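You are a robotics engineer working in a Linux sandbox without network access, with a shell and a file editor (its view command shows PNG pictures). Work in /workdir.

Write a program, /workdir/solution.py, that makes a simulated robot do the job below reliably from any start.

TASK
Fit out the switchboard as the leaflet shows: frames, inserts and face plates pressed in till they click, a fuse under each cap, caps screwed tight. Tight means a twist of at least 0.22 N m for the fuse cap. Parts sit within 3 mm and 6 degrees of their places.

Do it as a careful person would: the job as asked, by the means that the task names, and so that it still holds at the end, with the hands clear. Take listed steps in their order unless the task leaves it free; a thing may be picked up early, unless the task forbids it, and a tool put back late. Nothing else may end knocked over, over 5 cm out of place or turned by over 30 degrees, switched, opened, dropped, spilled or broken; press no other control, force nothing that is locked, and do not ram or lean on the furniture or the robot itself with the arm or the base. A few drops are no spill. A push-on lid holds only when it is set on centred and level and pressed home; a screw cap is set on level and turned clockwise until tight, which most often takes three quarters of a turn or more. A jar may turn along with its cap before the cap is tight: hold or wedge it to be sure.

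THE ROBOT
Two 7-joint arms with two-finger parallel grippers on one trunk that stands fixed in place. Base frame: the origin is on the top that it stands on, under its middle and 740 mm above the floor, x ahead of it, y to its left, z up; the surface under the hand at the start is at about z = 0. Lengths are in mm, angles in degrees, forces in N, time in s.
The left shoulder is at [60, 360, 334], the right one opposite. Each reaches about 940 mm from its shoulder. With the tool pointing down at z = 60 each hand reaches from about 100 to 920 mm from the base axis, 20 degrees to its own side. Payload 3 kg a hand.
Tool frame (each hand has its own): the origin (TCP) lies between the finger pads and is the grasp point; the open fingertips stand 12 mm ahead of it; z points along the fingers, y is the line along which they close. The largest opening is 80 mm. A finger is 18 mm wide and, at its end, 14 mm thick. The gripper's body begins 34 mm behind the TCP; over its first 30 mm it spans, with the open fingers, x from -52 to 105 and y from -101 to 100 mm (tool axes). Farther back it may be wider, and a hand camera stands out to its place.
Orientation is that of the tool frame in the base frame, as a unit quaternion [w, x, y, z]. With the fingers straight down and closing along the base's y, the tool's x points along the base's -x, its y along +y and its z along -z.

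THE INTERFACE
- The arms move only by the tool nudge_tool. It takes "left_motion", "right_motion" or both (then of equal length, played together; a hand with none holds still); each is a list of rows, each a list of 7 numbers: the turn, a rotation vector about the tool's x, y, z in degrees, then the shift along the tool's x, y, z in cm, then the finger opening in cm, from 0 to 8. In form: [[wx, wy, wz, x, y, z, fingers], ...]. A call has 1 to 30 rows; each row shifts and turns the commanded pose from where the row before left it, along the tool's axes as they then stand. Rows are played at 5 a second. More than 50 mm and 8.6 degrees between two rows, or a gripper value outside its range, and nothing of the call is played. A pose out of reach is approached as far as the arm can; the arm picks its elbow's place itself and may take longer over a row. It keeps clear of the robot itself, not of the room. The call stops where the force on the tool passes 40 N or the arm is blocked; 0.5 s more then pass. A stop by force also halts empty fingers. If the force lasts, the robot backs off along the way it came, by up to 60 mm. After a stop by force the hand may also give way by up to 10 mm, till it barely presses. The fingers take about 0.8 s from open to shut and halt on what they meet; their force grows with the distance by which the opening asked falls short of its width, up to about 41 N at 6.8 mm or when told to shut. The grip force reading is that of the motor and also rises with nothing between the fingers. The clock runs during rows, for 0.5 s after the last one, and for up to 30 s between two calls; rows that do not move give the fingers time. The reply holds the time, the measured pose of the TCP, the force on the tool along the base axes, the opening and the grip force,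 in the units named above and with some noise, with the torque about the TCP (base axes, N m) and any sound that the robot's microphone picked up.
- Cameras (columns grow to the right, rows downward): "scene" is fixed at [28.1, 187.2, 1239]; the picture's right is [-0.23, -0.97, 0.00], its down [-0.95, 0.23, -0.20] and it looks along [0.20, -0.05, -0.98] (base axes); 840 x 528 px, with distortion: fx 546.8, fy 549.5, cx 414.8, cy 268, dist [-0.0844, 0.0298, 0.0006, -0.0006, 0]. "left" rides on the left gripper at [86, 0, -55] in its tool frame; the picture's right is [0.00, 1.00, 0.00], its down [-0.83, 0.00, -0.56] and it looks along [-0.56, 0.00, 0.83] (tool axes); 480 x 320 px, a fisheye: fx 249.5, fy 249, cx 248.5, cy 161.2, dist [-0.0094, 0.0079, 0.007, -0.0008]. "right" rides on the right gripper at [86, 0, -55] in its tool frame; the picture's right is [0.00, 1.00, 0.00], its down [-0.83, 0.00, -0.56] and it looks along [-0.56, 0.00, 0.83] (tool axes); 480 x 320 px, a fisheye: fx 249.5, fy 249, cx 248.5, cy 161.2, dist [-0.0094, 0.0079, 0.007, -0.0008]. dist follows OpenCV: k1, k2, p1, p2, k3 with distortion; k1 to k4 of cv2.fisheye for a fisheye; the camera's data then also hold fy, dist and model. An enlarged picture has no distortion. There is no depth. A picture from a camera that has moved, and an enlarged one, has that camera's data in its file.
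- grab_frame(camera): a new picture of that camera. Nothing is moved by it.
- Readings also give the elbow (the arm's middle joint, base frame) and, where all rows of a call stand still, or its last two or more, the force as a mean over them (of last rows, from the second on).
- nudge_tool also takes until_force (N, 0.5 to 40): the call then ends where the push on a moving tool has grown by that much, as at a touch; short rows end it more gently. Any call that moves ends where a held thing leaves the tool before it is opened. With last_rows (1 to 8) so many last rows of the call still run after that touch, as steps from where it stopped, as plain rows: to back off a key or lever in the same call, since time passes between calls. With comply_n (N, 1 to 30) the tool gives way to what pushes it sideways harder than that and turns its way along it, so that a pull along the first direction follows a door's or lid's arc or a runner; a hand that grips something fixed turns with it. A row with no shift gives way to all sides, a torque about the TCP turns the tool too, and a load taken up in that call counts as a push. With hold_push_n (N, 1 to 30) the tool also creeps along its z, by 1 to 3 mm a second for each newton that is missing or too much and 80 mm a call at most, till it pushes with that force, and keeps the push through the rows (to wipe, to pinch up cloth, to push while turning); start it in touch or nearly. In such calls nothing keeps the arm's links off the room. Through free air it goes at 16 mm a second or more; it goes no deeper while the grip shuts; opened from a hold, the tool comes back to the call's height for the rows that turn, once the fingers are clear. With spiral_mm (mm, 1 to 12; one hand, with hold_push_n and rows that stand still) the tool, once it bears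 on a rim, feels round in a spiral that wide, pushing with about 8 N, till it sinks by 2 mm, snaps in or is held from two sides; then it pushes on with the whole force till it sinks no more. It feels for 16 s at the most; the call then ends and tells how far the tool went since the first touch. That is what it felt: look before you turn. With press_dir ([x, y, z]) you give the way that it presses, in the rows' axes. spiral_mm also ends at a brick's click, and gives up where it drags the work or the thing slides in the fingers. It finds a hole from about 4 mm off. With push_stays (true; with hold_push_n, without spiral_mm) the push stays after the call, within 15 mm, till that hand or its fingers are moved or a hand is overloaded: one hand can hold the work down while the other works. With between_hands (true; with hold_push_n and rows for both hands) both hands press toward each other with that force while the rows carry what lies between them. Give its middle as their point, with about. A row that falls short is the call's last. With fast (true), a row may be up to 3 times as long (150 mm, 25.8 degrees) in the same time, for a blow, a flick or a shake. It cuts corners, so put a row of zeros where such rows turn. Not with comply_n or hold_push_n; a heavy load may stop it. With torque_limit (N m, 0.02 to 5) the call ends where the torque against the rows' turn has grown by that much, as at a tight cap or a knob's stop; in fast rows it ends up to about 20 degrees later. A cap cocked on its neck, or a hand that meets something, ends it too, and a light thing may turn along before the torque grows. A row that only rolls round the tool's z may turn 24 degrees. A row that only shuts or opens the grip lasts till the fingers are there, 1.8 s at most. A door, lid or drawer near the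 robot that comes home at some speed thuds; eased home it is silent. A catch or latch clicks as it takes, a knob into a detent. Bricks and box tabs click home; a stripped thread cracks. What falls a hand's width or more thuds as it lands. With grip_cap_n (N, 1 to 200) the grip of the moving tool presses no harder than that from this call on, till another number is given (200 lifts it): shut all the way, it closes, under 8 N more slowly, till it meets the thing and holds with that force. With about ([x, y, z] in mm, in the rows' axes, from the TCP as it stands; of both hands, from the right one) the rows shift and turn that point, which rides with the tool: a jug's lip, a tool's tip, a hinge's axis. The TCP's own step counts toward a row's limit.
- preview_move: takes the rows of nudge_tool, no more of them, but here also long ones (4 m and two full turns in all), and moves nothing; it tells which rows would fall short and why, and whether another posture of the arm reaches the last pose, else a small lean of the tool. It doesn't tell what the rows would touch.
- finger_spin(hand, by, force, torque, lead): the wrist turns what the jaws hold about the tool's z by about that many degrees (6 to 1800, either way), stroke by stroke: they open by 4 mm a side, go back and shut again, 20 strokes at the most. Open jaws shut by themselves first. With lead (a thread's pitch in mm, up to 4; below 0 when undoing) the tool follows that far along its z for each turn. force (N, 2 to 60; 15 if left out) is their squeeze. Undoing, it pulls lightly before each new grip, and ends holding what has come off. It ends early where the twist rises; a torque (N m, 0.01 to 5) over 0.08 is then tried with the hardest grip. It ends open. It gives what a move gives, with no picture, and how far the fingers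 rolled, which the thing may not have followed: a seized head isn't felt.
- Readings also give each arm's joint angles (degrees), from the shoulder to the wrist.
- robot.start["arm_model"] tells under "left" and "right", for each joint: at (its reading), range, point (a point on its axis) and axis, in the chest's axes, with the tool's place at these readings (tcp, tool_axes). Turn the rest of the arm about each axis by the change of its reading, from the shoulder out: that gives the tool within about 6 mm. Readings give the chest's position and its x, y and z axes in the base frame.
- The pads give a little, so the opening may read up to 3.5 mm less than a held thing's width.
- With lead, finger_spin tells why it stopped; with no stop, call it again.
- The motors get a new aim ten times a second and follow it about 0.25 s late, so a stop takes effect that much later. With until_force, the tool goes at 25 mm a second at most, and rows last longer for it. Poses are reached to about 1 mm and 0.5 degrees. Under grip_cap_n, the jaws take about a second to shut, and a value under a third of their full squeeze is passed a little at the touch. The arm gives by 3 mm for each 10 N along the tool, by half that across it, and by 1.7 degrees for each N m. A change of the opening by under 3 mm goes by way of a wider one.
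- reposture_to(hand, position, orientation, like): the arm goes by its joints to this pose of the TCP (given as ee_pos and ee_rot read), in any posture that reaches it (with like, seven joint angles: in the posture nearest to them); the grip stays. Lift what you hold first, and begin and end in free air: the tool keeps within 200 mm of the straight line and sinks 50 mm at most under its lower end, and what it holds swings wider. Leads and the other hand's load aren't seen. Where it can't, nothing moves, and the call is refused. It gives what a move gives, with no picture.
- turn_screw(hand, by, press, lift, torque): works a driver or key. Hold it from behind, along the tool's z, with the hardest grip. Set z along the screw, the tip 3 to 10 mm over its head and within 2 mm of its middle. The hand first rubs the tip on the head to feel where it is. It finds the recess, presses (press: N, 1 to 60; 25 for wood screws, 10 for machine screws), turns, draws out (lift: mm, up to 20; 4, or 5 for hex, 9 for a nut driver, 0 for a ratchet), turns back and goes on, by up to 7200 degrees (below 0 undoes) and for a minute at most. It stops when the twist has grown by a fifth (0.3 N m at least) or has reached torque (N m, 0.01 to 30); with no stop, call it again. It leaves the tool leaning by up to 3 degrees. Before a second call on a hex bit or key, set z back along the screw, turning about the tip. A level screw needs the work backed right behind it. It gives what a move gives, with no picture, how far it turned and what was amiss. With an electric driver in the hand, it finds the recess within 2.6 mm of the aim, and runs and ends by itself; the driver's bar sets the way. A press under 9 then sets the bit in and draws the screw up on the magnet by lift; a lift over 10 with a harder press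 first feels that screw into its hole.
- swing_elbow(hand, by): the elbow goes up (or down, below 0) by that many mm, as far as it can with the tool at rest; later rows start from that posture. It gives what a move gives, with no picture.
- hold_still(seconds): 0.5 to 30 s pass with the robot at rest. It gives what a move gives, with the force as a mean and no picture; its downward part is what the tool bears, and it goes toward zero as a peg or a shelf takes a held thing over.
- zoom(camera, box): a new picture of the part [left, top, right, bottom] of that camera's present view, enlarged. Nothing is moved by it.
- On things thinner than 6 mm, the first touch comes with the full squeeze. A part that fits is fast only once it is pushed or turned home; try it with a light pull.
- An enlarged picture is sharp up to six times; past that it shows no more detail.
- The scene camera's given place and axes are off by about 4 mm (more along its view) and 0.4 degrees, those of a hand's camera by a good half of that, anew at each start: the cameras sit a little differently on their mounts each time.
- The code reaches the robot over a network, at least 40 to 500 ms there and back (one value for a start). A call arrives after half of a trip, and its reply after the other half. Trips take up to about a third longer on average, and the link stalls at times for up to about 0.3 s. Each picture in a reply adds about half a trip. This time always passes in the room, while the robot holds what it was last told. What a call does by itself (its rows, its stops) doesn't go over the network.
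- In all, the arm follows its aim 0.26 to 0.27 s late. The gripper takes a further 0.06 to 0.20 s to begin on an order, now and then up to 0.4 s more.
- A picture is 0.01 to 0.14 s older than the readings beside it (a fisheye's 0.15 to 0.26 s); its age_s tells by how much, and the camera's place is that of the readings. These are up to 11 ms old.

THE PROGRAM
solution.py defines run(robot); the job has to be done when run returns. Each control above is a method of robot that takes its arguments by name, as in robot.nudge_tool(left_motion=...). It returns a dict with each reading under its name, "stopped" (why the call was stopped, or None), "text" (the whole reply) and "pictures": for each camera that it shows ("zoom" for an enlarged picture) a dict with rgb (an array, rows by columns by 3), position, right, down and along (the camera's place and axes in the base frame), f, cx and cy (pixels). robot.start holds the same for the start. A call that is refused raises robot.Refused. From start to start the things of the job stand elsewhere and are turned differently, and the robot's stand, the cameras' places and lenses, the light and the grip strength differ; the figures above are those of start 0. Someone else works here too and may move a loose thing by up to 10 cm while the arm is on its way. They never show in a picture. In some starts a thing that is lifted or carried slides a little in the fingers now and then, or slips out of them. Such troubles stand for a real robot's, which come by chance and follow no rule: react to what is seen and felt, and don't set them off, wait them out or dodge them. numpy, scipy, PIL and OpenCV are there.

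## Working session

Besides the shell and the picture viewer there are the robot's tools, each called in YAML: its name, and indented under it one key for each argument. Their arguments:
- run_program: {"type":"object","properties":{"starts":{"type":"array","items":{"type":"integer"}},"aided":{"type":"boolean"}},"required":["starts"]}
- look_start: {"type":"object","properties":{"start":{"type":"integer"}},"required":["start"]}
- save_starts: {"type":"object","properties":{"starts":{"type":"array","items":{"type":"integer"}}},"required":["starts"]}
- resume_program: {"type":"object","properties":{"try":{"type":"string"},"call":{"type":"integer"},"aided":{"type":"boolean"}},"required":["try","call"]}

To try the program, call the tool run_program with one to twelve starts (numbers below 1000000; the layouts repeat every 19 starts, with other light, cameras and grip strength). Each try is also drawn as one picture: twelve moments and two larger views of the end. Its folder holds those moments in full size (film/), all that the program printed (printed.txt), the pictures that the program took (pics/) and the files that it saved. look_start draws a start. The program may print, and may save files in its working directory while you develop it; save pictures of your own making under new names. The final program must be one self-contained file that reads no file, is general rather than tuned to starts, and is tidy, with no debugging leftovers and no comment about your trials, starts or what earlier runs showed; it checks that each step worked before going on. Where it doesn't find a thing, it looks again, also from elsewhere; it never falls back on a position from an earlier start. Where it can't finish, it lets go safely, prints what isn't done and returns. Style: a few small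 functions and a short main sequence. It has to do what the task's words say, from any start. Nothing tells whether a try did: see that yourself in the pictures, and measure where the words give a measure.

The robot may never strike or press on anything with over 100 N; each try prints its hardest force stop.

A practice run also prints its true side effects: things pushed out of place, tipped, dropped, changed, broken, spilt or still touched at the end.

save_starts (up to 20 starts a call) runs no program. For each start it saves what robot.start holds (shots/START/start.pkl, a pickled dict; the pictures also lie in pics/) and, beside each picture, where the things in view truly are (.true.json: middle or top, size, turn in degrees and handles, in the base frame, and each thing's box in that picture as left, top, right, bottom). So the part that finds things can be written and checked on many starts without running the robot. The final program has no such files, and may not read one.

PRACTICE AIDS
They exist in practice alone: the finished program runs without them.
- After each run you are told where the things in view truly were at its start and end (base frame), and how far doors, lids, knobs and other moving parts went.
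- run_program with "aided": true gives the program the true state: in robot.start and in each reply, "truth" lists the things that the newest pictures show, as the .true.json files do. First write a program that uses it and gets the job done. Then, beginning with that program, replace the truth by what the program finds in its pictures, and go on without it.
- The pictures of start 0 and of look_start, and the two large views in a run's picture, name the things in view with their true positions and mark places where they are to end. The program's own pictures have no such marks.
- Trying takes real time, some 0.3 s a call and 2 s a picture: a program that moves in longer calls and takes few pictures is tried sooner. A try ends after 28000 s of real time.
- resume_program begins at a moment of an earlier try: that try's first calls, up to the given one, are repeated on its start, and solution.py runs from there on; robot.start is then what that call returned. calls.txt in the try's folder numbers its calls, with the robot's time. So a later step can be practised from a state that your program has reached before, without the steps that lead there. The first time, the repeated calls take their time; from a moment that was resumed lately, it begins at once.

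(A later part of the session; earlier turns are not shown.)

```bash
cd /workdir; cat dev/src/d_*.py dev/src/e_*.py
```

```text
# ---------------------------------------------------------------- finding things by their footprints

class Picture:
    """An enlarged (distortion-free) picture. fix is the camera's offset from where it is said to be."""

    def __init__(self, data, fix, fingers, wood=None):
        self.said = move(*data['position'])
        self.said[:3, :3] = Rotation.from_matrix(np.stack([data['right'], data['down'], data['along']], 1)).as_matrix()
        self.fix, self.fingers = fix, fingers
        self.focal, self.centre = data['f'], np.array([data['cx'], data['cy']]) - .5
        rgb = cv2.GaussianBlur(data['rgb'].astype(np.float32), (0, 0), .8)
        self.shade, self.blurs = np.sqrt(rgb) * 16, {}
        r, g, b = np.moveaxis(np.log(rgb + 8), -1, 0)
        tint = np.stack([r - g, g - b], -1)
        if wood is None:
            middle = self.plan(tint, np.arange(200, 600, 4.), np.arange(-400, 400, 4.), 0)
            wood = np.median(middle[(middle > [.03, .2]).all(-1)], 0)
        alike = np.linalg.norm(tint - wood, axis=-1) < .07
        self.wood = np.median(tint[alike], 0) if alike.mean() > .1 else wood
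        red, yellow = unit(self.wood)
        strength, hue = (tint - self.wood) @ [red, yellow], (tint - self.wood) @ [yellow, -red]
        odd = np.hypot(hue / np.where(hue > 0, .1, .22), strength / np.where(strength < 0, .16, .3))
        light, weight = (r + g + b) / 3, (odd < .7) + np.float32(1e-4)
        bright = (light - cv2.blur(light * weight, (161, 161)) / cv2.blur(weight, (161, 161))).clip(0)
        odd = np.hypot(odd / (cv2.dilate(odd, np.ones((7, 7))) / 2.5).clip(1), bright / .42)
        self.colour = np.stack([strength, hue, light], -1).astype(np.float32)
        self.table = (2.5 - 2 * odd).clip(0, 1).astype(np.float32)
        self.red = ((hue - .03) / .04).clip(0, 1).astype(np.float32)
        self.blue = ((-.5 - strength) * 8 + .5).clip(0, 1).astype(np.float32)

    def slopes(self, sigma):
        """The products of the picture's slopes (xx, xy, yy) at this blur."""
        if sigma not in self.blurs:
            gx, gy = np.gradient(cv2.GaussianBlur(self.shade, (0, 0), sigma) * (sigma + 1), axis=(1, 0))
            self.blurs[sigma] = np.stack([dot(gx, gx), dot(gx, gy), dot(gy, gy)], -1)
        return self.blurs[sigma]

    @property
    def pose(self):
        return self.said @ self.fix

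    def project(self, points):
        ray = apply(inv(self.pose), points)
        return ray[..., :2] / ray[..., 2:].clip(1) * self.focal + self.centre

    def holds(self, points):
        pixels = self.project(points)
        return ((pixels > 6) & (pixels < np.array(self.shade.shape[1::-1]) - 7)).all(-1)

    def shows(self, points):
        """Whether points are in the picture and not behind the fingers."""
        return self.holds(points) & (self.at(self.cover([self.fingers]), points) < .5)

    @staticmethod
    def sample(image, pixels):
        pixels = pixels.astype(np.float32)
        return cv2.remap(image, pixels[..., 0], pixels[..., 1], cv2.INTER_LINEAR)

    def at(self, image, points):
        pixels = self.project(points).reshape(len(points), -1, 2)
        return self.sample(image, pixels).reshape(points.shape[:-1] + image.shape[2:])

    def cover(self, things):
        """An image that is 1 where these things are."""
        image = np.zeros_like(self.table)
        for thing in things:
            for p in solids(thing.shape):
                corners = apply(thing.pose, bounds((p,)))
                points = np.linspace(corners[:, None], corners, 9).reshape(-1, 3)
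                points = points[apply(inv(self.pose), points)[:, 2] > 20]
                if len(points):
                    cv2.fillConvexPoly(image, cv2.convexHull(self.project(points).astype(np.int32)), 1)
        return cv2.dilate(image, np.ones((9, 9)))

    def plan(self, image, x, y, z):
        """An image of this picture laid out on the level z, with x down its rows and y along them."""
        return self.at(image, np.stack(np.broadcast_arrays(x[:, None], y, z), -1))


@lru_cache(None)
def stencil(footprint, step, yaw, rim):
    """Weights that give the mean of a plan round a footprint less its mean on it."""
    half = int((np.linalg.norm(bounds(footprint)[:, :2], axis=1).max() + rim + 2 * step) / step)
    ticks = np.arange(-half, half + 1) * step
    points = np.stack(np.broadcast_arrays(ticks[:, None], ticks, 0.), -1)
    tall, points = [p._replace(bottom=-999, top=999) for p in footprint], apply(move(rz=-yaw), points)
    inside, away = (-depth(tall, points) / step + .2).clip(0, 1), depth(tall[:1], points) - 1.5
    around = (away / step + .5).clip(0, 1) * ((rim - away) / step + .5).clip(0, 1)
    return (around / around.sum() - inside / inside.sum()).astype(np.float32)


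def match_footprint(footprint, bare, x, y, yaws, least=.5, rim=5):
    """Poses where a footprint is covered and bare table lies round it, as (score, pose), best first."""
    best, turn = np.zeros_like(bare), np.zeros_like(bare)
    for yaw in yaws:
        score = cv2.filter2D(bare, -1, stencil(footprint, round(x[1] - x[0]), yaw, rim))
        turn[score > best] = yaw
        best = np.maximum(best, score)
    peaks = np.argwhere((best == cv2.dilate(best, np.ones((11, 11)))) & (best > least))
    return sorted(((best[i, j], move(x[i], y[j], rz=turn[i, j])) for i, j in peaks), key=lambda m: -m[0])


# ---------------------------------------------------------------- measuring things by their edges

@lru_cache(None)
def rims(shape):
    """Points on a shape's level edges, their directions, and a point of free air beside each."""
    found = []
    for p in shape:
        step = np.clip(min(p.length, p.width) / 14, 1.5, 4)
        for z, inward in ((p.top, -.5), (p.bottom, .5))[p.hole < 0:2 - (p.hole > 0)]:
            points, normals = outline(p, z, step)
            free = lambda out, up: depth(shape, points + out * normals + [0, 0, up]) > 0
            flush = free(.5, -inward) & ~free(-.5, -inward) & (not p.painted)
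            real = free(.5, inward) & ~free(-.5, inward) & ~flush
            found.append(np.stack([points, np.cross(normals, [0, 0, 1]), points + .3 * normals + [0, 0, .3]])[:, real])
    return np.concatenate(found, 1)


def flanks(shape, eye):
    """The same for the upright edges that bound each prism as it is seen from the eye."""
    found = []
    for p in (p for p in solids(shape) if not p.painted):
        points, normals = outline(p, 0, .3)
        ray, middle = unit(points[:, :2] - eye[:2]), [p.x, p.y] - eye[:2]
        bearing = ray[:, 0] * middle[1] - ray[:, 1] * middle[0]
        if depth([p._replace(bottom=-999, top=999)], eye) > 0:
            for k, z in product((bearing.argmin(), bearing.argmax()), np.arange(p.bottom + 2, p.top - 1, 2)):
                found.append([points[k] + [0, 0, z], [0, 0, 1], points[k] + .3 * normals[k] + [0, 0, z]])
    return np.reshape(found, (-1, 3, 3)).swapaxes(0, 1)


class Sight:
    """The edges of a thing that a picture can show, with other things in the way."""

    def __init__(self, picture, thing, others=()):
        eye = picture.pose[:3, 3]
        points, ways, air = np.concatenate([rims(thing.shape), flanks(thing.shape, unmove(inv(thing.pose) @ picture.pose)[:3])], 1)
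        pixels, shown = picture.project(apply(thing.pose, points)), picture.holds(apply(thing.pose, points))
        air = apply(thing.pose, air[shown])[:, None]
        rays = air + unit(eye - air) * np.geomspace(1, 130, 50)[:, None]
        shown[shown] = np.min([t.distance(rays, 3.).min(1) for t in (thing, picture.fingers, *others)], 0) > .05
        self.picture, self.points = picture, points[shown]
        self.along = unit(picture.project(apply(thing.pose, points + .1 * ways)) - pixels)[shown]
        self.across = self.along[:, ::-1] * [1, -1]
        self.scale = picture.focal / np.median(apply(inv(picture.pose) @ thing.pose, self.points)[:, 2]) if shown.any() else 1.

    def pixels(self, poses):
        return self.picture.project(apply(poses, self.points))

    def support(self, poses, blur):
        """How much of the edges the picture bears out (0 to 1), with the thing at each of these poses."""
        some = slice(None, None, len(self.points) // 160 + 1)
        slopes = self.picture.slopes(max(round(blur * self.scale * 2) / 2, .5))
        xx, xy, yy = np.moveaxis(self.picture.at(slopes, apply(poses, self.points[some])), -1, 0)
        nx, ny = self.across[some].T.astype(np.float32)
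        across = np.sqrt((xx * nx * nx + 2 * xy * nx * ny + yy * ny * ny).clip(0))
        return (across / (np.sqrt(xx + yy) + 6) * across / np.sqrt(xx + yy + 1e-6)).mean(-1)

    def match(self, pose, reach):
        """For each edge point the nearest clear edge within reach, in pixels, and its weight."""
        pixels, span = self.pixels(pose), max(2., reach * self.scale)
        ticks = np.arange(-np.ceil(span) - 1, np.ceil(span) + 1.1, .5)
        lines = pixels[:, None] + ticks[:, None] * self.across[:, None]
        profile = sum(self.picture.sample(self.picture.shade, lines + k * self.along[:, None]) for k in (-2, 0, 2)) / 3
        slope, ticks = np.linalg.norm(profile[:, 2:] - profile[:, :-2], axis=2), ticks[2:-2]
        before, here, after = slope[:, :-2], slope[:, 1:-1], slope[:, 2:]
        merit = np.sqrt(here) * (here >= np.maximum(before, after)) * np.exp(-(ticks / span) ** 2)
        best = np.arange(len(pixels)), merit.argmax(1)
        a, b, c = before[best], here[best], after[best]
        offset = ticks[best[1]] + .25 * ((a - c) / np.minimum(a - 2 * b + c, -1e-6)).clip(-1, 1)
        return pixels + offset[:, None] * self.across, (merit[best] > 0) * np.minimum(1, b / 10)


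def search(sight, pose, pivot, span, step):
    """The best pose on a grid that reaches span (shifts, then turns, about the pivot's axes) to both sides."""
    local = inv(pivot) @ pose
    size = np.linalg.norm(apply(local, sight.points), axis=1).max()
    steps = [step] * 3 + [np.degrees(step / size)] * 3
    axes = [np.linspace(-s, s, 2 * int(np.ceil(s / d)) + 1) if s >= 1 else [0] for s, d in zip(span, steps)]
    poses = pivot @ move(*np.array(list(product(*axes))).T) @ local
    return poses[sight.support(poses, step / 2).argmax()]


def settle(sights, poses, pivot, spread):
    """The move of things as a group, expected within spread about the pivot, that lays their edges on the picture's."""
    x, motion = np.zeros(6), lambda x: pivot @ move(*x) @ inv(pivot)
    for reach in (1.5, 1., .6, .6):
        matches = [sight.match(motion(x) @ pose, reach) for sight, pose in zip(sights, poses)]

        def misses(x):
            return np.concatenate([dot(s.pixels(motion(x) @ pose) - pixels, s.across) / s.scale * weight / (reach / 3)
                                   for s, pose, (pixels, weight) in zip(sights, poses, matches)])

        for _ in range(3):
            miss = misses(x)
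            slopes = np.array([(misses(x + d) - miss) / 1e-3 for d in np.eye(6) * 1e-3])
            trust, pull = .2 / (1 + miss ** 2), 1 / np.square(spread).clip(1e-4)
            x = x - np.linalg.solve(slopes * trust @ slopes.T + np.diag(pull), slopes @ (trust * miss) + pull * x)
    return motion(x)


def measure(picture, thing, others, pivot, span):
    """Where a thing is, within span of where it was thought to be, and how well the picture bears that out."""
    pose, span = thing.pose, np.array(span)
    for step, limit in ((np.clip(span[0] / 4, .8, 2), span), (.8, np.minimum(span, 2.4))):
        sight = Sight(picture, Thing(thing.shape, pose), others)
        if len(sight.points) < 12:
            return thing.pose, 0.
        pose = search(sight, pose, pivot, limit, step)
    pose = settle([sight], [pose], pivot, np.minimum(span, 2)) @ pose
    return pose, sight.support(pose[None], .3)[0]
# ---------------------------------------------------------------- keeping track of the room

def overlap(a, b):
    """Whether two things stand over the same bit of table."""
    sunk = lambda a, b: Thing(solids(b.shape), b.pose).distance(a.points * [1, 1, 0] + [0, 0, 5]).min()
    return np.linalg.norm(a.middle - b.middle) < 140 and min(sunk(a, b), sunk(b, a)) < -2


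def colour_of(picture, part):
    face = bounds(part.shape)[-1] * {'frame': (.85, .5, .8), 'plate': (.8, .5, 1)}.get(part.kind, (.5, .7, 1))
    on_top = lambda xs, ys: picture.at(picture.colour, apply(part.pose, np.array(list(product(xs, ys, face[2:])))))
    strength, hue, light = np.median(on_top(face[0] * np.array([1, -1]), face[1] * np.array([1, .8, -.8, -1])), 0)
    if part.kind == 'fuse':
        light = picture.at(picture.colour, apply(part.pose, np.outer((10, 26, 36), (0, 0, 1))))[:, 2].max()
    holes = on_top([0], np.r_[-12:-6, 7:13])[:, 2].mean()
    groove = on_top([0], (-5, -4, 4, 5))[:, 2].mean() - on_top([0], np.arange(-1.6, 1.7, .2))[:, 2].min()
    around = np.vstack([ring(*part.middle[:2], np.hypot(*face[:2]) + away) for away in (25, 35, 45)])
    around = around[picture.at(picture.table, around) > .8]
    wood = np.median(picture.at(picture.colour, around)[:, 2]) if len(around) > 5 else -np.inf
    close = np.linalg.norm(picture.pose[:3, 3] - part.middle) < picture.focal / 2.5
    return Colour(strength, hue, light - wood, light - holes, groove if close else None)


def spot(picture, x, y, reach):
    """All that has the footprint of a part within reach of a point of the table."""
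    for rest in RESTS:
        face = rest.footprint[0]
        bare = 1 - picture.red if rest.kind == 'stand' else np.maximum(picture.table, picture.blue)
        step = int(np.clip(min(face.length, face.width) / 8, 2, 4))
        ticks = np.arange(-reach - face.length, reach + face.length, step)
        plan = np.maximum(*(picture.plan(bare, x + ticks, y + ticks, z) for z in (face.bottom, face.top)))
        yaws = (0,) if face.length == 2 * face.radius else range(0, 180, 10 if face.length > 60 else 15)
        for score, pose in match_footprint(rest.footprint, plan, x + ticks, y + ticks, yaws):
            if abs(pose[:2, 3] - [x, y]).max() < reach:
                yield Part(SHAPES[rest.kind], pose @ rest.pose, rest.kind, score)


def slack(part, shift, turn):
    """The pivot and the span for measuring a part that rests on the table."""
    return move(*part.middle), (shift, shift, 0, 0, 0, 0 if part.round and part.upright else turn)


def confirm(picture, part, screens):
    """Check a footprint against the picture's edges and take its colour; False if it is hidden or no part."""
    rays = np.linspace(part.corners, picture.pose[:3, 3], 150)
    if (not picture.holds(part.corners).all() or picture.fingers.distance(rays).min() < 0
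            or any(screen.distance(rays.mean(1)).min() < 2 for screen in screens)):
        return False
    sight = Sight(picture, part)
    part.pose = search(sight, part.pose, *slack(part, 4, 9), 1.)
    part.score *= sight.support(part.pose[None], .5)[0]
    part.colour = colour_of(picture, part)
    return part.score > .35 and (part.kind != 'fuse' or part.colour.light > -.3)


class Room:
    """All that stands on and round the table. Hands travel above the level floor.

    trail lists the places where parts were last had or seen, mishaps the tool poses of grasps that failed.
    missing has, by name, the last part that was no longer to be seen where it had stood.
    stray is a part that may lie any way up, views show the board without it, clicked tells whether it was heard to click.
    """

    def __init__(self):
        self.fixed = [Thing(MAST), *(Thing(ARM_FOOT, MIRROR[side] @ move(*FOOT)) for side in MIRROR)]
        self.loose, self.fitted, self.board, self.table, self.floor = [], [], None, None, LEAFLET[0].top
        self.trail, self.mishaps, self.missing = [], [], {}
        self.stray, self.views, self.clicked = None, [], False

    def __iter__(self):
        return iter(self.fixed + self.fitted + self.loose)

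    @property
    def top(self):
        """The table's top without its rim."""
        return Thing((Prism(*np.ptp(self.table, axis=0) - 70, -1, 0),), move(*self.table.mean(0)))

    def find_table(self, pictures):
        """Find the table's corners; walls may stand behind its far edge and beside its left one."""
        x, y = np.arange(-100, 1100, 5.), np.arange(-1200, 1200, 5.)
        top = np.max([p.plan(p.table, x, y, 0) for p in pictures], 0) > .5
        rows, columns = np.nonzero(cv2.morphologyEx(top.astype(np.uint8), cv2.MORPH_OPEN, np.ones((11, 11))))
        if len(rows) < top.size / 8:
            raise Trouble('the table is not to be seen')
        self.table = np.array([[x[0], y[columns.min()]], [x[rows.max()], y[columns.max()]]])
        far, left = self.table[1] + 20
        self.fixed += [Thing(WALL, move(far)), Thing(WALL, move(0, left, rz=90))]

    def find_furniture(self, pictures):
        """Find the board and the leaflet; False if the pictures do not show both."""
        x, y = (np.arange(low, high, 4.) for low, high in self.table.T)
        blue = np.max([p.plan(p.blue, x, y, 12) for p in pictures], 0)
        bare = np.max([p.plan(p.table, x, y, 3) for p in pictures], 0)
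        base = (BOARD[0], *(p._replace(hole=1) for p in solids(BOARD) if p.bottom == 12))
        boards = match_footprint(base, 1 - blue, x, y, range(0, 360, 3), .3, 12)
        leaflets = match_footprint(LEAFLET, bare, x, y, range(-44, 45, 2), .3, 20)
        if boards and leaflets:
            board = Thing(BOARD, boards[0][1])
            picture = max(pictures, key=lambda p: len(Sight(p, board).points))
            board.pose = measure(picture, board, (), board.pose, (12, 16, 0, 0, 0, 2))[0]
            self.board, self.floor = board, SHAPES['cap'][-1].top
            self.fixed += [board, replace(SLOPE, pose=leaflets[0][1] @ SLOPE.pose)]
        return self.board is not None

    def has_place_for(self, part):
        foot = part.middle * [1, 1, 0]
        return (((foot[:2] > self.table[0]) & (foot[:2] < self.table[1])).all()
                and min(thing.distance(foot) for thing in self.fixed) > 2)

    def forget(self, *parts):
        self.missing.update((part.name, part) for part in parts if part in self.loose)
        self.loose = [part for part in self.loose if part not in parts]

    def update(self, picture, x, y, reach):
        """Note the loose parts that a picture shows round a point, forget those that are gone, and return the former."""
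        self.forget(*(p for p in self.loose if picture.at(picture.table, p.points).mean() > .9 and p.kind != 'stand'))
        seen = []
        for part in filter(self.has_place_for, spot(picture, x, y, reach)):
            if confirm(picture, part, [p for p in seen if part.kind == 'fuse' != p.kind and p.score > .45]):
                seen.append(part)
        rank = lambda part: part.score + bounds(part.shape)[-1, 1] / 100 + .1 * (not part.upright)
        for part in sorted(seen, key=rank, reverse=True):
            rivals = [p for p in self.loose if overlap(p, part)]
            for twin in (p for p in rivals if p.kind == part.kind and np.linalg.norm(p.middle - part.middle) < 8):
                twin.colour = part.colour = twin.colour.merge(part.colour)
                part.failures = twin.failures
            if all(rank(part) > rank(p) - .2 * (p.kind == part.kind and p not in seen) for p in rivals):
                self.loose = [p for p in self.loose if p not in rivals] + [part]
        return [part for part in seen if part in self.loose]

    def bears(self, thing):
        """Whether a thing neither floats in the air nor is sunk into the table nor is one that is known already."""
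        known = any(other.shape == thing.shape and np.linalg.norm(other.middle - thing.middle) < 8 for other in self)
        return self.gap(thing) < 8 and thing.points[:, 2].min() > -5 and not known

    def gap(self, thing):
        """Least distance between a thing and all in the room."""
        points = thing.points
        parts = [part for part in self.fitted + self.loose if cdist(part.pose[None, :3, 3], points).min() < 100]
        return min(points[:, 2].min() + 1, *(other.distance(points, 20.).min() for other in self.fixed + parts),
                   *(thing.distance(part.points, 20.).min() for part in parts))


# ---------------------------------------------------------------- finding a part that lies any way up

def climb(merit, poses, shape, steps, tries):
    """Better each of some poses of a shape by random moves of these sizes; returns them and their merits."""
    middle, each = move(*bounds(shape).mean(0)), np.arange(len(poses))
    scale = np.repeat([1, 80 / np.linalg.norm(np.ptp(bounds(shape), axis=0))], 3)
    for step in steps:
        moves = random.normal(0, step * scale, (tries, len(poses), 6)) * (np.arange(tries) > 0)[:, None, None]
        trials = poses @ middle @ move(*moves.reshape(-1, 6).T).reshape(tries, -1, 4, 4) @ inv(middle)
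        merits = merit(trials.reshape(-1, 4, 4)).reshape(tries, -1)
        poses = trials[merits.argmax(0), each]
    return poses, merits.max(0)


def evidence(room, picture, earlier, points):
    """A picture's vote for (1) or against (-1) something new at each point, and its weight; given an earlier one or none."""
    bareness = lambda picture: picture.at(np.maximum(picture.table, picture.blue), points)
    new, weight, bare = 1, picture.at(picture.cover([room.top]) * (1 - picture.cover(room)), points), bareness(picture)
    if earlier and (shown := earlier.shows(points) & picture.shows(points)).any():
        low, high = (earlier.at(f(earlier.shade, np.ones((3, 3))), points) for f in (cv2.erode, cv2.dilate))
        now = picture.at(picture.shade, points)
        now *= np.median((low + high)[shown] / (2 * now[shown] + 1e-3), 0)
        change = (np.linalg.norm(now - now.clip(low, high), axis=-1) / 12 - .6).clip(-.4, 1)
        new, weight, bare = np.where(shown, [change, np.ones_like(weight), bare * bareness(earlier)], np.broadcast_arrays(new, weight, bare))
    return np.array([new * weight * (1 - bare) - bare, np.maximum(weight, bare)]) * picture.shows(points)


def rough_poses(room, shape, pairs, x, y, reach):
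    """Poses in which a shape rests on the room and fills the space where something new shows, as (merit, pose), best first."""
    corner, step = np.array([x - reach, y - reach, -6]), 3. if reach > 90 else 2.
    grid = corner + np.moveaxis(np.mgrid[:2 * reach:step, :2 * reach:step, :120:step], 0, -1)
    lookup = lambda volume, points, order=1: map_coordinates(volume, np.moveaxis(points - corner, -1, 0) / step, order=order, mode='nearest')
    clear = np.min([grid[..., 2], *(thing.distance(grid, 6.) for thing in room)], 0)
    votes = 0
    for picture, earlier in pairs:
        way = unit(picture.pose[:3, 3] - grid)
        unhidden = np.all([lookup(clear, grid + k * way, 0) > -1 for k in np.geomspace(1, 60, 14)], 0)
        votes = votes + gaussian_filter(evidence(room, picture, earlier, grid) * unhidden, (0, .5, .5, .5))
    new = (votes[0] / (votes[1] + 1)).clip(0)
    odds = (new - .25).clip(0) ** 2
    if odds.sum() < .1:
        return []
    box = bounds(shape)[[0, -1]]
    points = random.uniform(box[0] - 9, box[1] + 9, (9000, 3))
    body = np.vstack([points[depth(shape, points) < 0][:60], random.permutation(cloud(shape))[:60]])
    shell = points[abs(depth(solids(shape), points) - 7) < 2][:50]

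    def merit(poses):
        points = apply(poses, body)
        vote, weight = (lookup(volume, points).mean(1) for volume in votes)
        gap = lookup(clear, points).min(1)
        return (vote / (weight + 1) - lookup(new, apply(poses, shell)).mean(1)
                - np.maximum(-gap, gap - 3).clip(0) / 20 - abs(points[..., 2].mean(1)) / 600)

    size = np.ptp(box, axis=0).max()
    lean = random.choice([0, 0, 90 if size < 60 else 0, 180], 400)
    starts = grid.reshape(-1, 3)[random.choice(odds.size, 400, p=odds.ravel() / odds.sum())]
    poses = move(*starts.T, rz=random.uniform(0, 360, 400)) @ move(rx=lean) @ move(rz=random.choice([0, 90], 400))
    poses, merits = climb(merit, poses @ move(*-box.mean(0)), shape, np.geomspace(size / 6, .6, 40), 6)
    return [(merits[k], poses[k]) for k in np.argsort(-merits) if merits[k] > .12]


def fit_edges(room, shape, pose, pictures):
    """The pose near a given one that best lays a shape's edges on those of several pictures, and their support."""
    for blur in (1.2, .5):
        sights = [Sight(picture, Thing(shape, pose), room.fixed + room.fitted) for picture in pictures]
        sights = [sight for sight in sights if len(sight.points) > 10]
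        if len(sights) < 2:
            return pose, 0.
        merit = lambda poses: np.mean([sight.support(poses, blur) for sight in sights], 0)
        (pose,), (support,) = climb(merit, pose[None], shape, blur * np.geomspace(1.5, .4, 6), 80)
    return pose, support


def locate(room, shape, pairs, x, y, reach):
    """The pose of a shape within reach of a point, from pairs of a picture and an earlier one or none; or None."""
    middle, pictures, found = move(*bounds(shape).mean(0)), [picture for picture, _ in pairs], [(None, .52)]
    rolls = middle @ move(rx=[0, 0, 90, 180, 270, 0, 0, 0], ry=[0, 0, 0, 0, 0, 90, 180, 270]) @ inv(middle)
    alike = lambda a, b: abs(depth(shape, apply(inv(a) @ b, cloud(shape)))).max() < 3 and a[:3, 2] @ b[:3, 2] > 0
    best = lambda fits: max(fits, key=lambda fit: fit[1])
    for _ in range(3):
        poses = []
        for _, pose in rough_poses(room, shape, pairs, x, y, reach) if best(found)[1] < .67 else ():
            if len(poses) < 12 and not any(alike(other, pose) for other in poses):
                poses.append(pose)
        if not poses:
            break
        pose, _ = best(fit_edges(room, shape, pose, pictures) for pose in poses)
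        found += [fit_edges(room, shape, pose @ roll, pictures) for roll in rolls]
    return best(found)[0]
```

```bash
cd /workdir; cat dev/src/f_*.py dev/src/g_*.py
```

```text
# ---------------------------------------------------------------- moving an arm

TRAVEL_GAP = 14
CAP_TORQUE = .3


class Arm:
    """One arm with its gripper and camera. While it works, the other one is parked."""

    def __init__(self, robot, side, room):
        self.robot, self.side, self.room, self.other = robot, side, room, None
        self.foot = (MIRROR[side] @ move(*FOOT))[:2, 3]
        self.opening, self.load, self.camera_fix, self.wood = 80., None, move(), None
        self.way, self.dead_ends = [], [np.full(7, np.inf)]
        self.read(robot.start)
        self.aim = self.tool

    def read(self, reply):
        w, x, y, z = reply[self.side + '_ee_rot']
        self.tool = move(*reply[self.side + '_ee_pos'], *Rotation.from_quat([x, y, z, w]).as_rotvec(degrees=True))
        self.joints = np.array(reply[self.side + '_joint angles'])
        self.width, self.force = reply[self.side + '_grip_width'], reply[self.side + '_contact_force']
        self.room.clicked |= any('heard' in line and 'snap' in line for line in reply['text'].splitlines())
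        return reply

    @property
    def parked(self):
        return abs(self.joints - PARKED).max() < 15

    def neighbour(self):
        """The other arm's hand and balls, as they will stand when this arm moves."""
        tool, balls = forward(self.other.side, PARKED if self.parked else self.other.joints)
        return Thing(hand(80), tool), balls

    def hand_gap(self, tools):
        """Least distance of the hand and its load from all else, at each of these tool poses."""
        points = cloud(hand(round(self.width)))
        points = apply(tools, points if self.load is None else np.vstack([points, self.load.points]))
        other_hand, other_balls = self.neighbour()
        gaps = [thing.distance(points) for thing in (*self.room, other_hand)]
        gaps.append((cdist(points.reshape(-1, 3), other_balls) - BALLS[:, 4] - 3).min(1).reshape(gaps[0].shape))
        return np.min([*gaps, 10 + (points[..., 2] - self.room.floor) / 3], (0, -1))

    def link_gap(self, q):
        """Least distance of the links from the room, the other arm and their own hand, for each posture."""
        tools, balls = forward(self.side, q)
        other_hand, other_balls = self.neighbour()
        radii, apart = BALLS[:, 4], lambda a, b: np.linalg.norm(a[..., None, :] - b[..., None, :, :], axis=-1)
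        gaps = [thing.distance(balls, 100.) for thing in (*self.room.fixed, other_hand)]
        room = np.min([*gaps, balls[..., 2] - 36, (apart(balls, other_balls) - radii - 3).min(-1)], 0) - radii
        wrist = apart(balls[:, 13:], balls[:, :7]) - radii[13:, None] - radii[:7]
        gripper = depth(hand(80), apply(inv(tools), balls[:, :13])) - radii[:13]
        aloof = depth(hand(80), apply(inv(tools), COLUMNS)) - 97
        return np.min([room[:, 4:].min(1), wrist.min((1, 2)), gripper.min(1), aloof.min(1)], 0)

    def reach(self, first, *later):
        """The easiest clear posture for a tool pose from which the later ones are reached too, as (cost, posture)."""
        q = postures(self.side, first)
        q = q[cdist(q, self.dead_ends).min(1) > 30]
        if len(q):
            gap = self.link_gap(q)
            cost = strain(q) + (30 - gap).clip(0) * .3 + np.linalg.norm(q - self.joints, axis=1) / (50 if self.load else 150)
            for k in [k for k in np.argsort(cost) if gap[k] > 4][:24:4]:
                chain = [nearest(self.side, tool, q[k]) for tool in later]
                if all(c is not None and self.link_gap(c[None])[0] > 4 for c in chain):
                    return cost[k] + sum(strain(c) - strain(q[k]) for c in chain) / 2 + 2 * self.parked, q[k]
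        return np.inf, None

    def travel_gap(self, q):
        return np.minimum(self.link_gap(q), self.hand_gap(forward(self.side, q)[0]))

    def waypoints(self, goal, count):
        """Postures to go by: near the straight line to the goal, its ends swung round, the last way, and some at random."""
        line = np.linspace(self.joints, goal, 5)
        tools = forward(self.side, line)[0]
        tools[:, :3, 3] = np.linspace(*tools[[0, -1], :3, 3], 5)
        near = [nearest(self.side, move(x, 0, z) @ tool, q)
                for tool, q in zip(tools, line) for x, z in product((0, -70, -150, 70), (0, 50, 120, 200))]
        astray = line[random.choice([0, 0, 1, 2, 3, 4, 4], count)] + random.normal(0, random.uniform(3, 35, (count, 1)), (count, 7))
        swung = [np.r_[q1, q[1:]] for q in line[[0, -1]] for q1 in (*line[:, 0], 0, q[0] - 25, q[0] + 25)]
        return [*(q for q in near if q is not None), *self.way, PARKED, *np.clip([*swung, *astray], LOW + 6, HIGH - 6)]

    def route(self, goal, count):
        """Postures that lead to the goal by straight, clear moves of the joints, low if there is a load; or None."""
        nodes = np.array([self.joints, goal, *self.waypoints(goal, count)])
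        need = self.travel_gap(nodes)
        keep = (need > TRAVEL_GAP) | (np.arange(len(nodes)) < 2)
        nodes, need = nodes[keep], need[keep].clip(None, TRAVEL_GAP + 3) - 3
        height = forward(self.side, nodes)[0][:, 2, 3] * (self.load is not None)
        apart, tested = cdist(nodes, nodes), set()
        cost = apart + 30 + abs(height[:, None] - height) / 2
        for _ in range(150 + 2 * count):
            length, before = shortest_path(cost, indices=1, return_predecessors=True)
            if np.isinf(length[0]):
                return None
            path = [0]
            while path[-1] != 1:
                path.append(before[path[-1]])
            legs = [leg for leg in zip(path, path[1:]) if leg not in tested]
            if not legs:
                return list(nodes[path])
            a, b = max(legs, key=lambda leg: leg[1] == 1)
            tested.add((a, b))
            if (hit := self.first_hit(nodes[[a, b]], need[[a, b]])) is not None:
                away = cdist(nodes, [hit])
                cost *= 1 + .5 * np.exp((apart - away - away.T) / 5)
                cost[a, b] = cost[b, a] = 0

    def first_hit(self, ends, gaps):
        """A posture between two ends that is less clear than the gaps asked for there, or None."""
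        steps = int(np.ptp(ends, axis=0).max() / 2.5) + 4
        line, least = np.linspace(*ends, steps), np.linspace(*gaps, steps)
        for k in range(4):
            spare = self.travel_gap(line[k::4]) - least[k::4]
            if spare.min() < 0:
                return line[k::4][spare.argmin()]

    def travel(self, goal):
        """Go to a posture by a clear way."""
        if self.parked:
            self.other.park()
        way = self.route(goal, 30) or self.route(goal, 150)
        if way is None:
            self.dead_ends.append(goal)
            raise Trouble(f'no clear way for the {self.side} arm')
        self.way = way
        for a, b in zip(way, way[1:]):
            self.swing(a, b)

    def swing(self, a, b):
        """Move the joints straight from one posture to another, in halves if the leg is long or refused."""
        span = abs(b - a).max()
        if span < 15:
            self.go(forward(self.side, b)[0], b)
        elif span > 80 or not self.reposture(forward(self.side, b)[0], b):
            self.swing(a, (a + b) / 2)
            self.swing((a + b) / 2, b)

    def park(self):
        if not self.parked:
            self.travel(PARKED)

    def reposture(self, tool, like):
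        """Go to a tool pose by the joints; False if the robot refuses."""
        x, y, z, w = Rotation.from_matrix(tool[:3, :3]).as_quat().tolist()
        try:
            stopped = self.read(self.robot.reposture_to(
                hand=self.side, position=tool[:3, 3].tolist(), orientation=[w, x, y, z], like=like.tolist()))['stopped']
        except self.robot.Refused:
            return False
        self.aim = self.tool if stopped else tool
        self.check_load(stopped)
        if stopped:
            raise Trouble(f'the {self.side} arm was stopped: {stopped}')
        return True

    def go(self, tool, like=None):
        """Go to a tool pose nearby: by the joints, which is more exact, or else by rows."""
        like = self.joints if like is None else like
        if not self.reposture(tool, like):
            if self.glide(tool, 8.) or np.linalg.norm(unmove(inv(self.tool) @ tool)) > 4:
                self.dead_ends.append(like)
                raise Trouble(f'the {self.side} arm fell short of a pose')

    def check_load(self, stopped):
        if self.load and (self.width < 6 or 'left the tool' in (stopped or '')):
            self.room.stray = self.let_go()
            raise Trouble(f'the {self.room.stray.name} slipped out of the fingers')

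    def let_go(self):
        part, self.load = self.load, None
        part.pose = self.tool @ part.pose
        self.room.trail.append(part.middle[:2])
        self.grip(self.width + 8)
        return part

    def follow(self, tools, **options):
        """Move through these tool poses, a row for each; True if the move was cut short."""
        tools = np.array([self.aim, *tools])
        rows = [[*row[3:], *row[:3] / 10, self.opening / 10] for row in map(unmove, inv(tools[:-1]) @ tools[1:])]
        reply = self.read(self.robot.nudge_tool(**{self.side + '_motion': np.array(rows).tolist()}, **options))
        as_told = not (reply['stopped'] or 'hold_push_n' in options or 'out of reach' in reply['text'])
        self.aim = tools[-1] if as_told else self.tool
        self.check_load(reply['stopped'])
        return bool(reply['stopped'])

    def glide(self, tool, step=20., **options):
        """Move straight to a tool pose by rows of at most step mm; True if the move was cut short."""
        change = unmove(inv(self.aim) @ tool)
        count = int(np.clip(np.ceil(max(np.linalg.norm(change[:3]) / step, np.linalg.norm(change[3:]) / 5)), 1, 30))
        return self.follow(self.aim @ move(*np.linspace(change / count, change, count).T), **options)

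    def rise(self, height, **options):
        """Move straight up, by the joints if rows fall short; True if something holds the hand back."""
        goal = move(z=height) @ self.aim
        stopped = self.glide(goal, **options)
        if not stopped and goal[2, 3] - self.tool[2, 3] > 5:
            self.go(goal, nearest(self.side, goal, self.joints))
        return stopped

    def unwind(self):
        """Roll the wrist to the middle of its range."""
        self.travel(np.r_[self.joints[:6], EASY[6]])

    def lower(self, level, force, step=1.):
        """Move down until the TCP is at this level or the hand meets this force; how far above the level it ends."""
        self.glide(move(z=level - self.aim[2, 3]) @ self.aim, step, until_force=force)
        return self.tool[2, 3] - level

    def feel(self, force):
        """Feel round for the way in."""
        self.follow([self.aim] * 5, hold_push_n=force, spiral_mm=3)

    def press(self, force):
        self.follow([self.aim] * 12, hold_push_n=force, comply_n=2)

    def spin(self, by):
        """Turn a cap on its thread; True if it got tight."""
        reply = self.read(self.robot.finger_spin(hand=self.side, by=by, force=20, torque=CAP_TORQUE, lead=np.sign(by) * 2.))
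        self.opening, self.aim = self.width, self.tool
        return 'rose to the torque' in (reply['stopped'] or '')

    def grip(self, opening):
        opening = float(np.clip(opening, 0, 80))
        if opening != self.opening:
            self.opening = opening
            self.follow([self.aim])

    def look(self, points):
        """An enlarged picture of the part of the hand camera's view that holds these points."""
        ray = apply(inv(self.tool @ CAMERA), points)
        pixels = 249 * np.arccos(unit(ray)[:, 2:]) * unit(ray[:, :2]) + [248, 161]
        box = np.r_[(pixels.min(0) - 6).clip(0, [440, 280]), (pixels.max(0) + 6).clip(40, [480, 320])]
        data = self.robot.zoom(camera=self.side, box=box.astype(int).tolist())['pictures']['zoom']
        return Picture(data, self.camera_fix, Thing(hand(round(self.width))[:4], self.tool), self.wood)


# ---------------------------------------------------------------- looking round

FROM_ABOVE = ((0, 0), *product((14, 28), range(0, 360, 60)))


def viewpoints(x, y, height, stances):
    """Tool poses that aim the camera at a point of the table, leaning so far to such a side, as (cost, pose, rays)."""
    for lean, side in stances:
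        aside = move(x, y, rz=side) @ move(ry=lean) @ move(z=height, rz=-side)
        rays = np.linspace(np.vstack([ring(x, y, 30), ring(x, y, height / 3)]), aside[:3, 3], 20)
        for heading in range(0, 360, 60):
            tool = aside @ move(rz=heading) @ DOWN @ move(ry=22) @ move(*-CAMERA[:3, 3])
            if tool[0, 3] > FOOT[0] or abs(tool[1, 3]) > abs(FOOT[1]):
                yield abs(lean - stances[0][0]) / 4, tool, rays


def best_view(arms, x, y, height, stances):
    """The arm and the posture that see a point with the least effort and the least in the way; or None."""
    least, best = np.inf, None
    for arm, (cost, tool, rays) in product(arms, viewpoints(x, y, height, stances)):
        if cost + 2 < least and arm.hand_gap(tool) > TRAVEL_GAP + 3:
            effort, q = arm.reach(tool)
            if cost + effort < least:
                balls = np.vstack([forward(arm.side, q)[1][:13], arm.neighbour()[1][:13]])
                gaps = [thing.distance(rays) for thing in arm.room.fixed if thing is not arm.room.board]
                gaps.append(cdist(rays.reshape(-1, 3), balls).min(1).reshape(gaps[0].shape) - 66)
                cost += effort + 25 * (np.min(gaps, (0, 1)) < 0).mean()
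                if cost < least:
                    least, best = cost, (arm, q)
    return best


def look_from(arm, posture, points):
    arm.travel(posture)
    return arm.look(points)


def look_at(arms, points, height, stances):
    """A picture of some points on the table, the arm that took it and its posture; or None."""
    for _ in range(3):
        if view := best_view(arms, *points.mean(0)[:2], height, stances):
            with suppress(Trouble):
                return look_from(*view, points), *view


def look_down(arms, x, y, height, radius):
    """A picture of the table round a point, or None."""
    view = look_at(arms, ring(x, y, radius), height, FROM_ABOVE)
    return view and view[0]


def look_over(arms, room, x, y, height=350):
    """Look at the table round a point and note what stands there; returns the parts seen."""
    picture = look_down(arms, x, y, height, height / 2)
    return room.update(picture, x, y, height / 2) if picture else []


def look_round(arms, points):
    """Looks at some points from three sides."""
    sides = (list(product((36, 24), (side, side - 20, side + 20))) for side in (0, 120, 240))
    return [view for stances in sides if (view := look_at(arms, points, 380, stances))]


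def calibrate(arm, board):
    """Learn how the camera sits on the hand, and just where the board is, from looks at it from all sides."""
    sights, seen = [], []
    for heading, y in ((20, -60), (90, 40), (160, 60), (225, -20), (290, -60)):
        for x, z in ((0, 170), (60, 170), (60, 240), (120, 240), (120, 310)):
            tool = board.pose @ move(x, y, z, rz=heading) @ DOWN
            q = arm.reach(tool)[1]
            if q is not None and arm.hand_gap(tool) > TRAVEL_GAP + 3:
                middle = board.pose @ move(0, y, 50)
                pose, support = measure(picture := look_from(arm, q, apply(middle, ring(0, 0, 110))), board, (), middle, (8, 8, 6, .5, .5, 1))
                if support > .45:
                    sights.append(Sight(picture, Thing(BOARD, pose)))
                    seen.append(pose)
                    break
    if len(seen) < 3:
        raise Trouble(f'the {arm.side} camera cannot make out the board')

    def misses(x):
        placed = board.pose @ move(x[6], x[7], rz=x[8])
        return np.concatenate([x / [4, 4, 4, .4, .4, .4, 9, 9, 1] * .2] + [
            (s.pixels(s.picture.said @ inv(move(*x[:6])) @ inv(s.picture.said) @ placed) - s.pixels(pose)).ravel()
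            / s.scale / np.sqrt(len(s.points) / 4) for s, pose in zip(sights, seen)])

    x = least_squares(misses, np.zeros(9)).x
    arm.camera_fix, board.pose = move(*x[:6]), board.pose @ move(x[6], x[7], rz=x[8])


def survey(arms, room):
    """Find the table, the board, the leaflet and the loose parts."""
    for arm in arms:
        with suppress(Trouble):
            arm.rise(100)
    for arm in arms:
        arm.park()
    overviews = [arm.look(ring(350, arm.tool[1, 3] * .6, 800)) for arm in arms]
    room.find_table(overviews)
    columns, views = np.linspace(*room.table[:, 1] + [200, -200], 4), []
    for arm, overview, (outer, inner) in zip(arms, overviews, (columns[:1:-1], columns[:2])):
        arm.wood = overview.wood
        for x, y in ((130, outer), (500, outer), (500, inner), (130, inner)):
            if picture := look_down([arm], x, y, 490, 260):
                views.append((arm, picture, x, y))
    for x, y in product((320, 650), np.linspace(columns[0], columns[-1], 3)):
        if room.find_furniture([view[1] for view in views]):
            break
        if picture := look_down(arms, x, y, 520, 300):
            views.append((arms[arms[0].parked], picture, x, y))
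    else:
        raise Trouble('the board and the leaflet are not to be seen')
    for arm in arms[::-1]:
        calibrate(arm, room.board)
    for arm, picture, x, y in views:
        picture.fix = arm.camera_fix
        room.update(picture, x, y, 270)


def find(arms, room, name, cost):
    """A loose part of this name, freshly seen; of several, that of the least cost. None if there is none."""
    places = [np.array(p) for p in product((0, 220, 440, 660), np.linspace(*room.table[:, 1] + [130, -130], 6))]
    for _ in range(len(places)):
        known = min((p for p in room.loose if p.name == name), key=cost, default=None)
        if known:
            (x, y), height = known.middle[:2], 350
            room.trail.append(known.middle[:2])
        else:
            places.sort(key=lambda place: -cdist([place], room.trail[-3:] or [FOOT[:2] * [1, -1]]).min())
            (x, y), height = places.pop(), 420
        seen = look_over(arms, room, x, y, height)
        room.forget(known)
        seen = [p for p in seen if p.name == name and np.linalg.norm(p.middle[:2] - [x, y]) < 40]
        if seen:
            return min(seen, key=cost)
    print(f'no {name} stands upright on the table')
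    room.stray = room.missing.pop(name, None)
    return room.stray and recover(arms, room)


def search_round(arms, room, part, place):
    """The pose of a stray part near a place on the table, or on the board if none is given; or None."""
    if place is None:
        views, (x, y), reach = room.views, room.board.middle[:2], 200
        pairs = [(look_from(arm, posture, room.board.corners), earlier) for earlier, arm, posture in views]
    else:
        (x, y), reach = place, 160
        views = look_round(arms, ring(x, y, 190))
        pairs = [(picture, None) for picture, _, _ in views]
    size, tried = np.ptp(bounds(part.shape), axis=0).max() / 2 + 25, [np.full(3, np.inf)]
    rough = rough_poses(room, part.shape, pairs, x, y, reach) if len(pairs) > 1 else []
    for _, pose in sorted(rough, key=lambda found: np.linalg.norm(found[1][:2, 3] - part.pose[:2, 3]) / 600 - found[0]):
        middle = replace(part, pose=pose).middle
        if len(tried) < 3 and cdist([middle], tried).min() > size:
            tried.append(middle)
            around = np.vstack([ring(*middle[:2], size, middle[2] + z) for z in (-20, 20)])
            closer = [(look_from(*view[1:], around), pair[1]) for view, pair in zip(views[::-1], pairs[::-1])]
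            pose = locate(room, part.shape, closer, *middle[:2], size)
            if pose is not None and room.bears(Thing(part.shape, pose)):
                return pose


def recover(arms, room, tries=None):
    """The stray part, looked for ever farther from where it was lost; or None."""
    part = room.missing[room.stray.name] = room.stray
    room.loose = [p for p in room.loose if p is not part]
    lost = part.middle[:2]
    places = [p for p in lost + 200 * np.array(list(product(range(-2, 3), repeat=2)))
              if (p > room.table[0] - 60).all() and (p < room.table[1] + 60).all()]
    to_board = room.board.distance(np.r_[lost, 12][None], 999.)[0] - 30
    places = sorted([None, *places], key=lambda place: to_board if place is None else np.linalg.norm(place - lost))
    for place in places[:tries]:
        if (pose := search_round(arms, room, part, place)) is not None:
            part.pose = pose
            room.loose.append(part)
            return part
    room.stray = None
```

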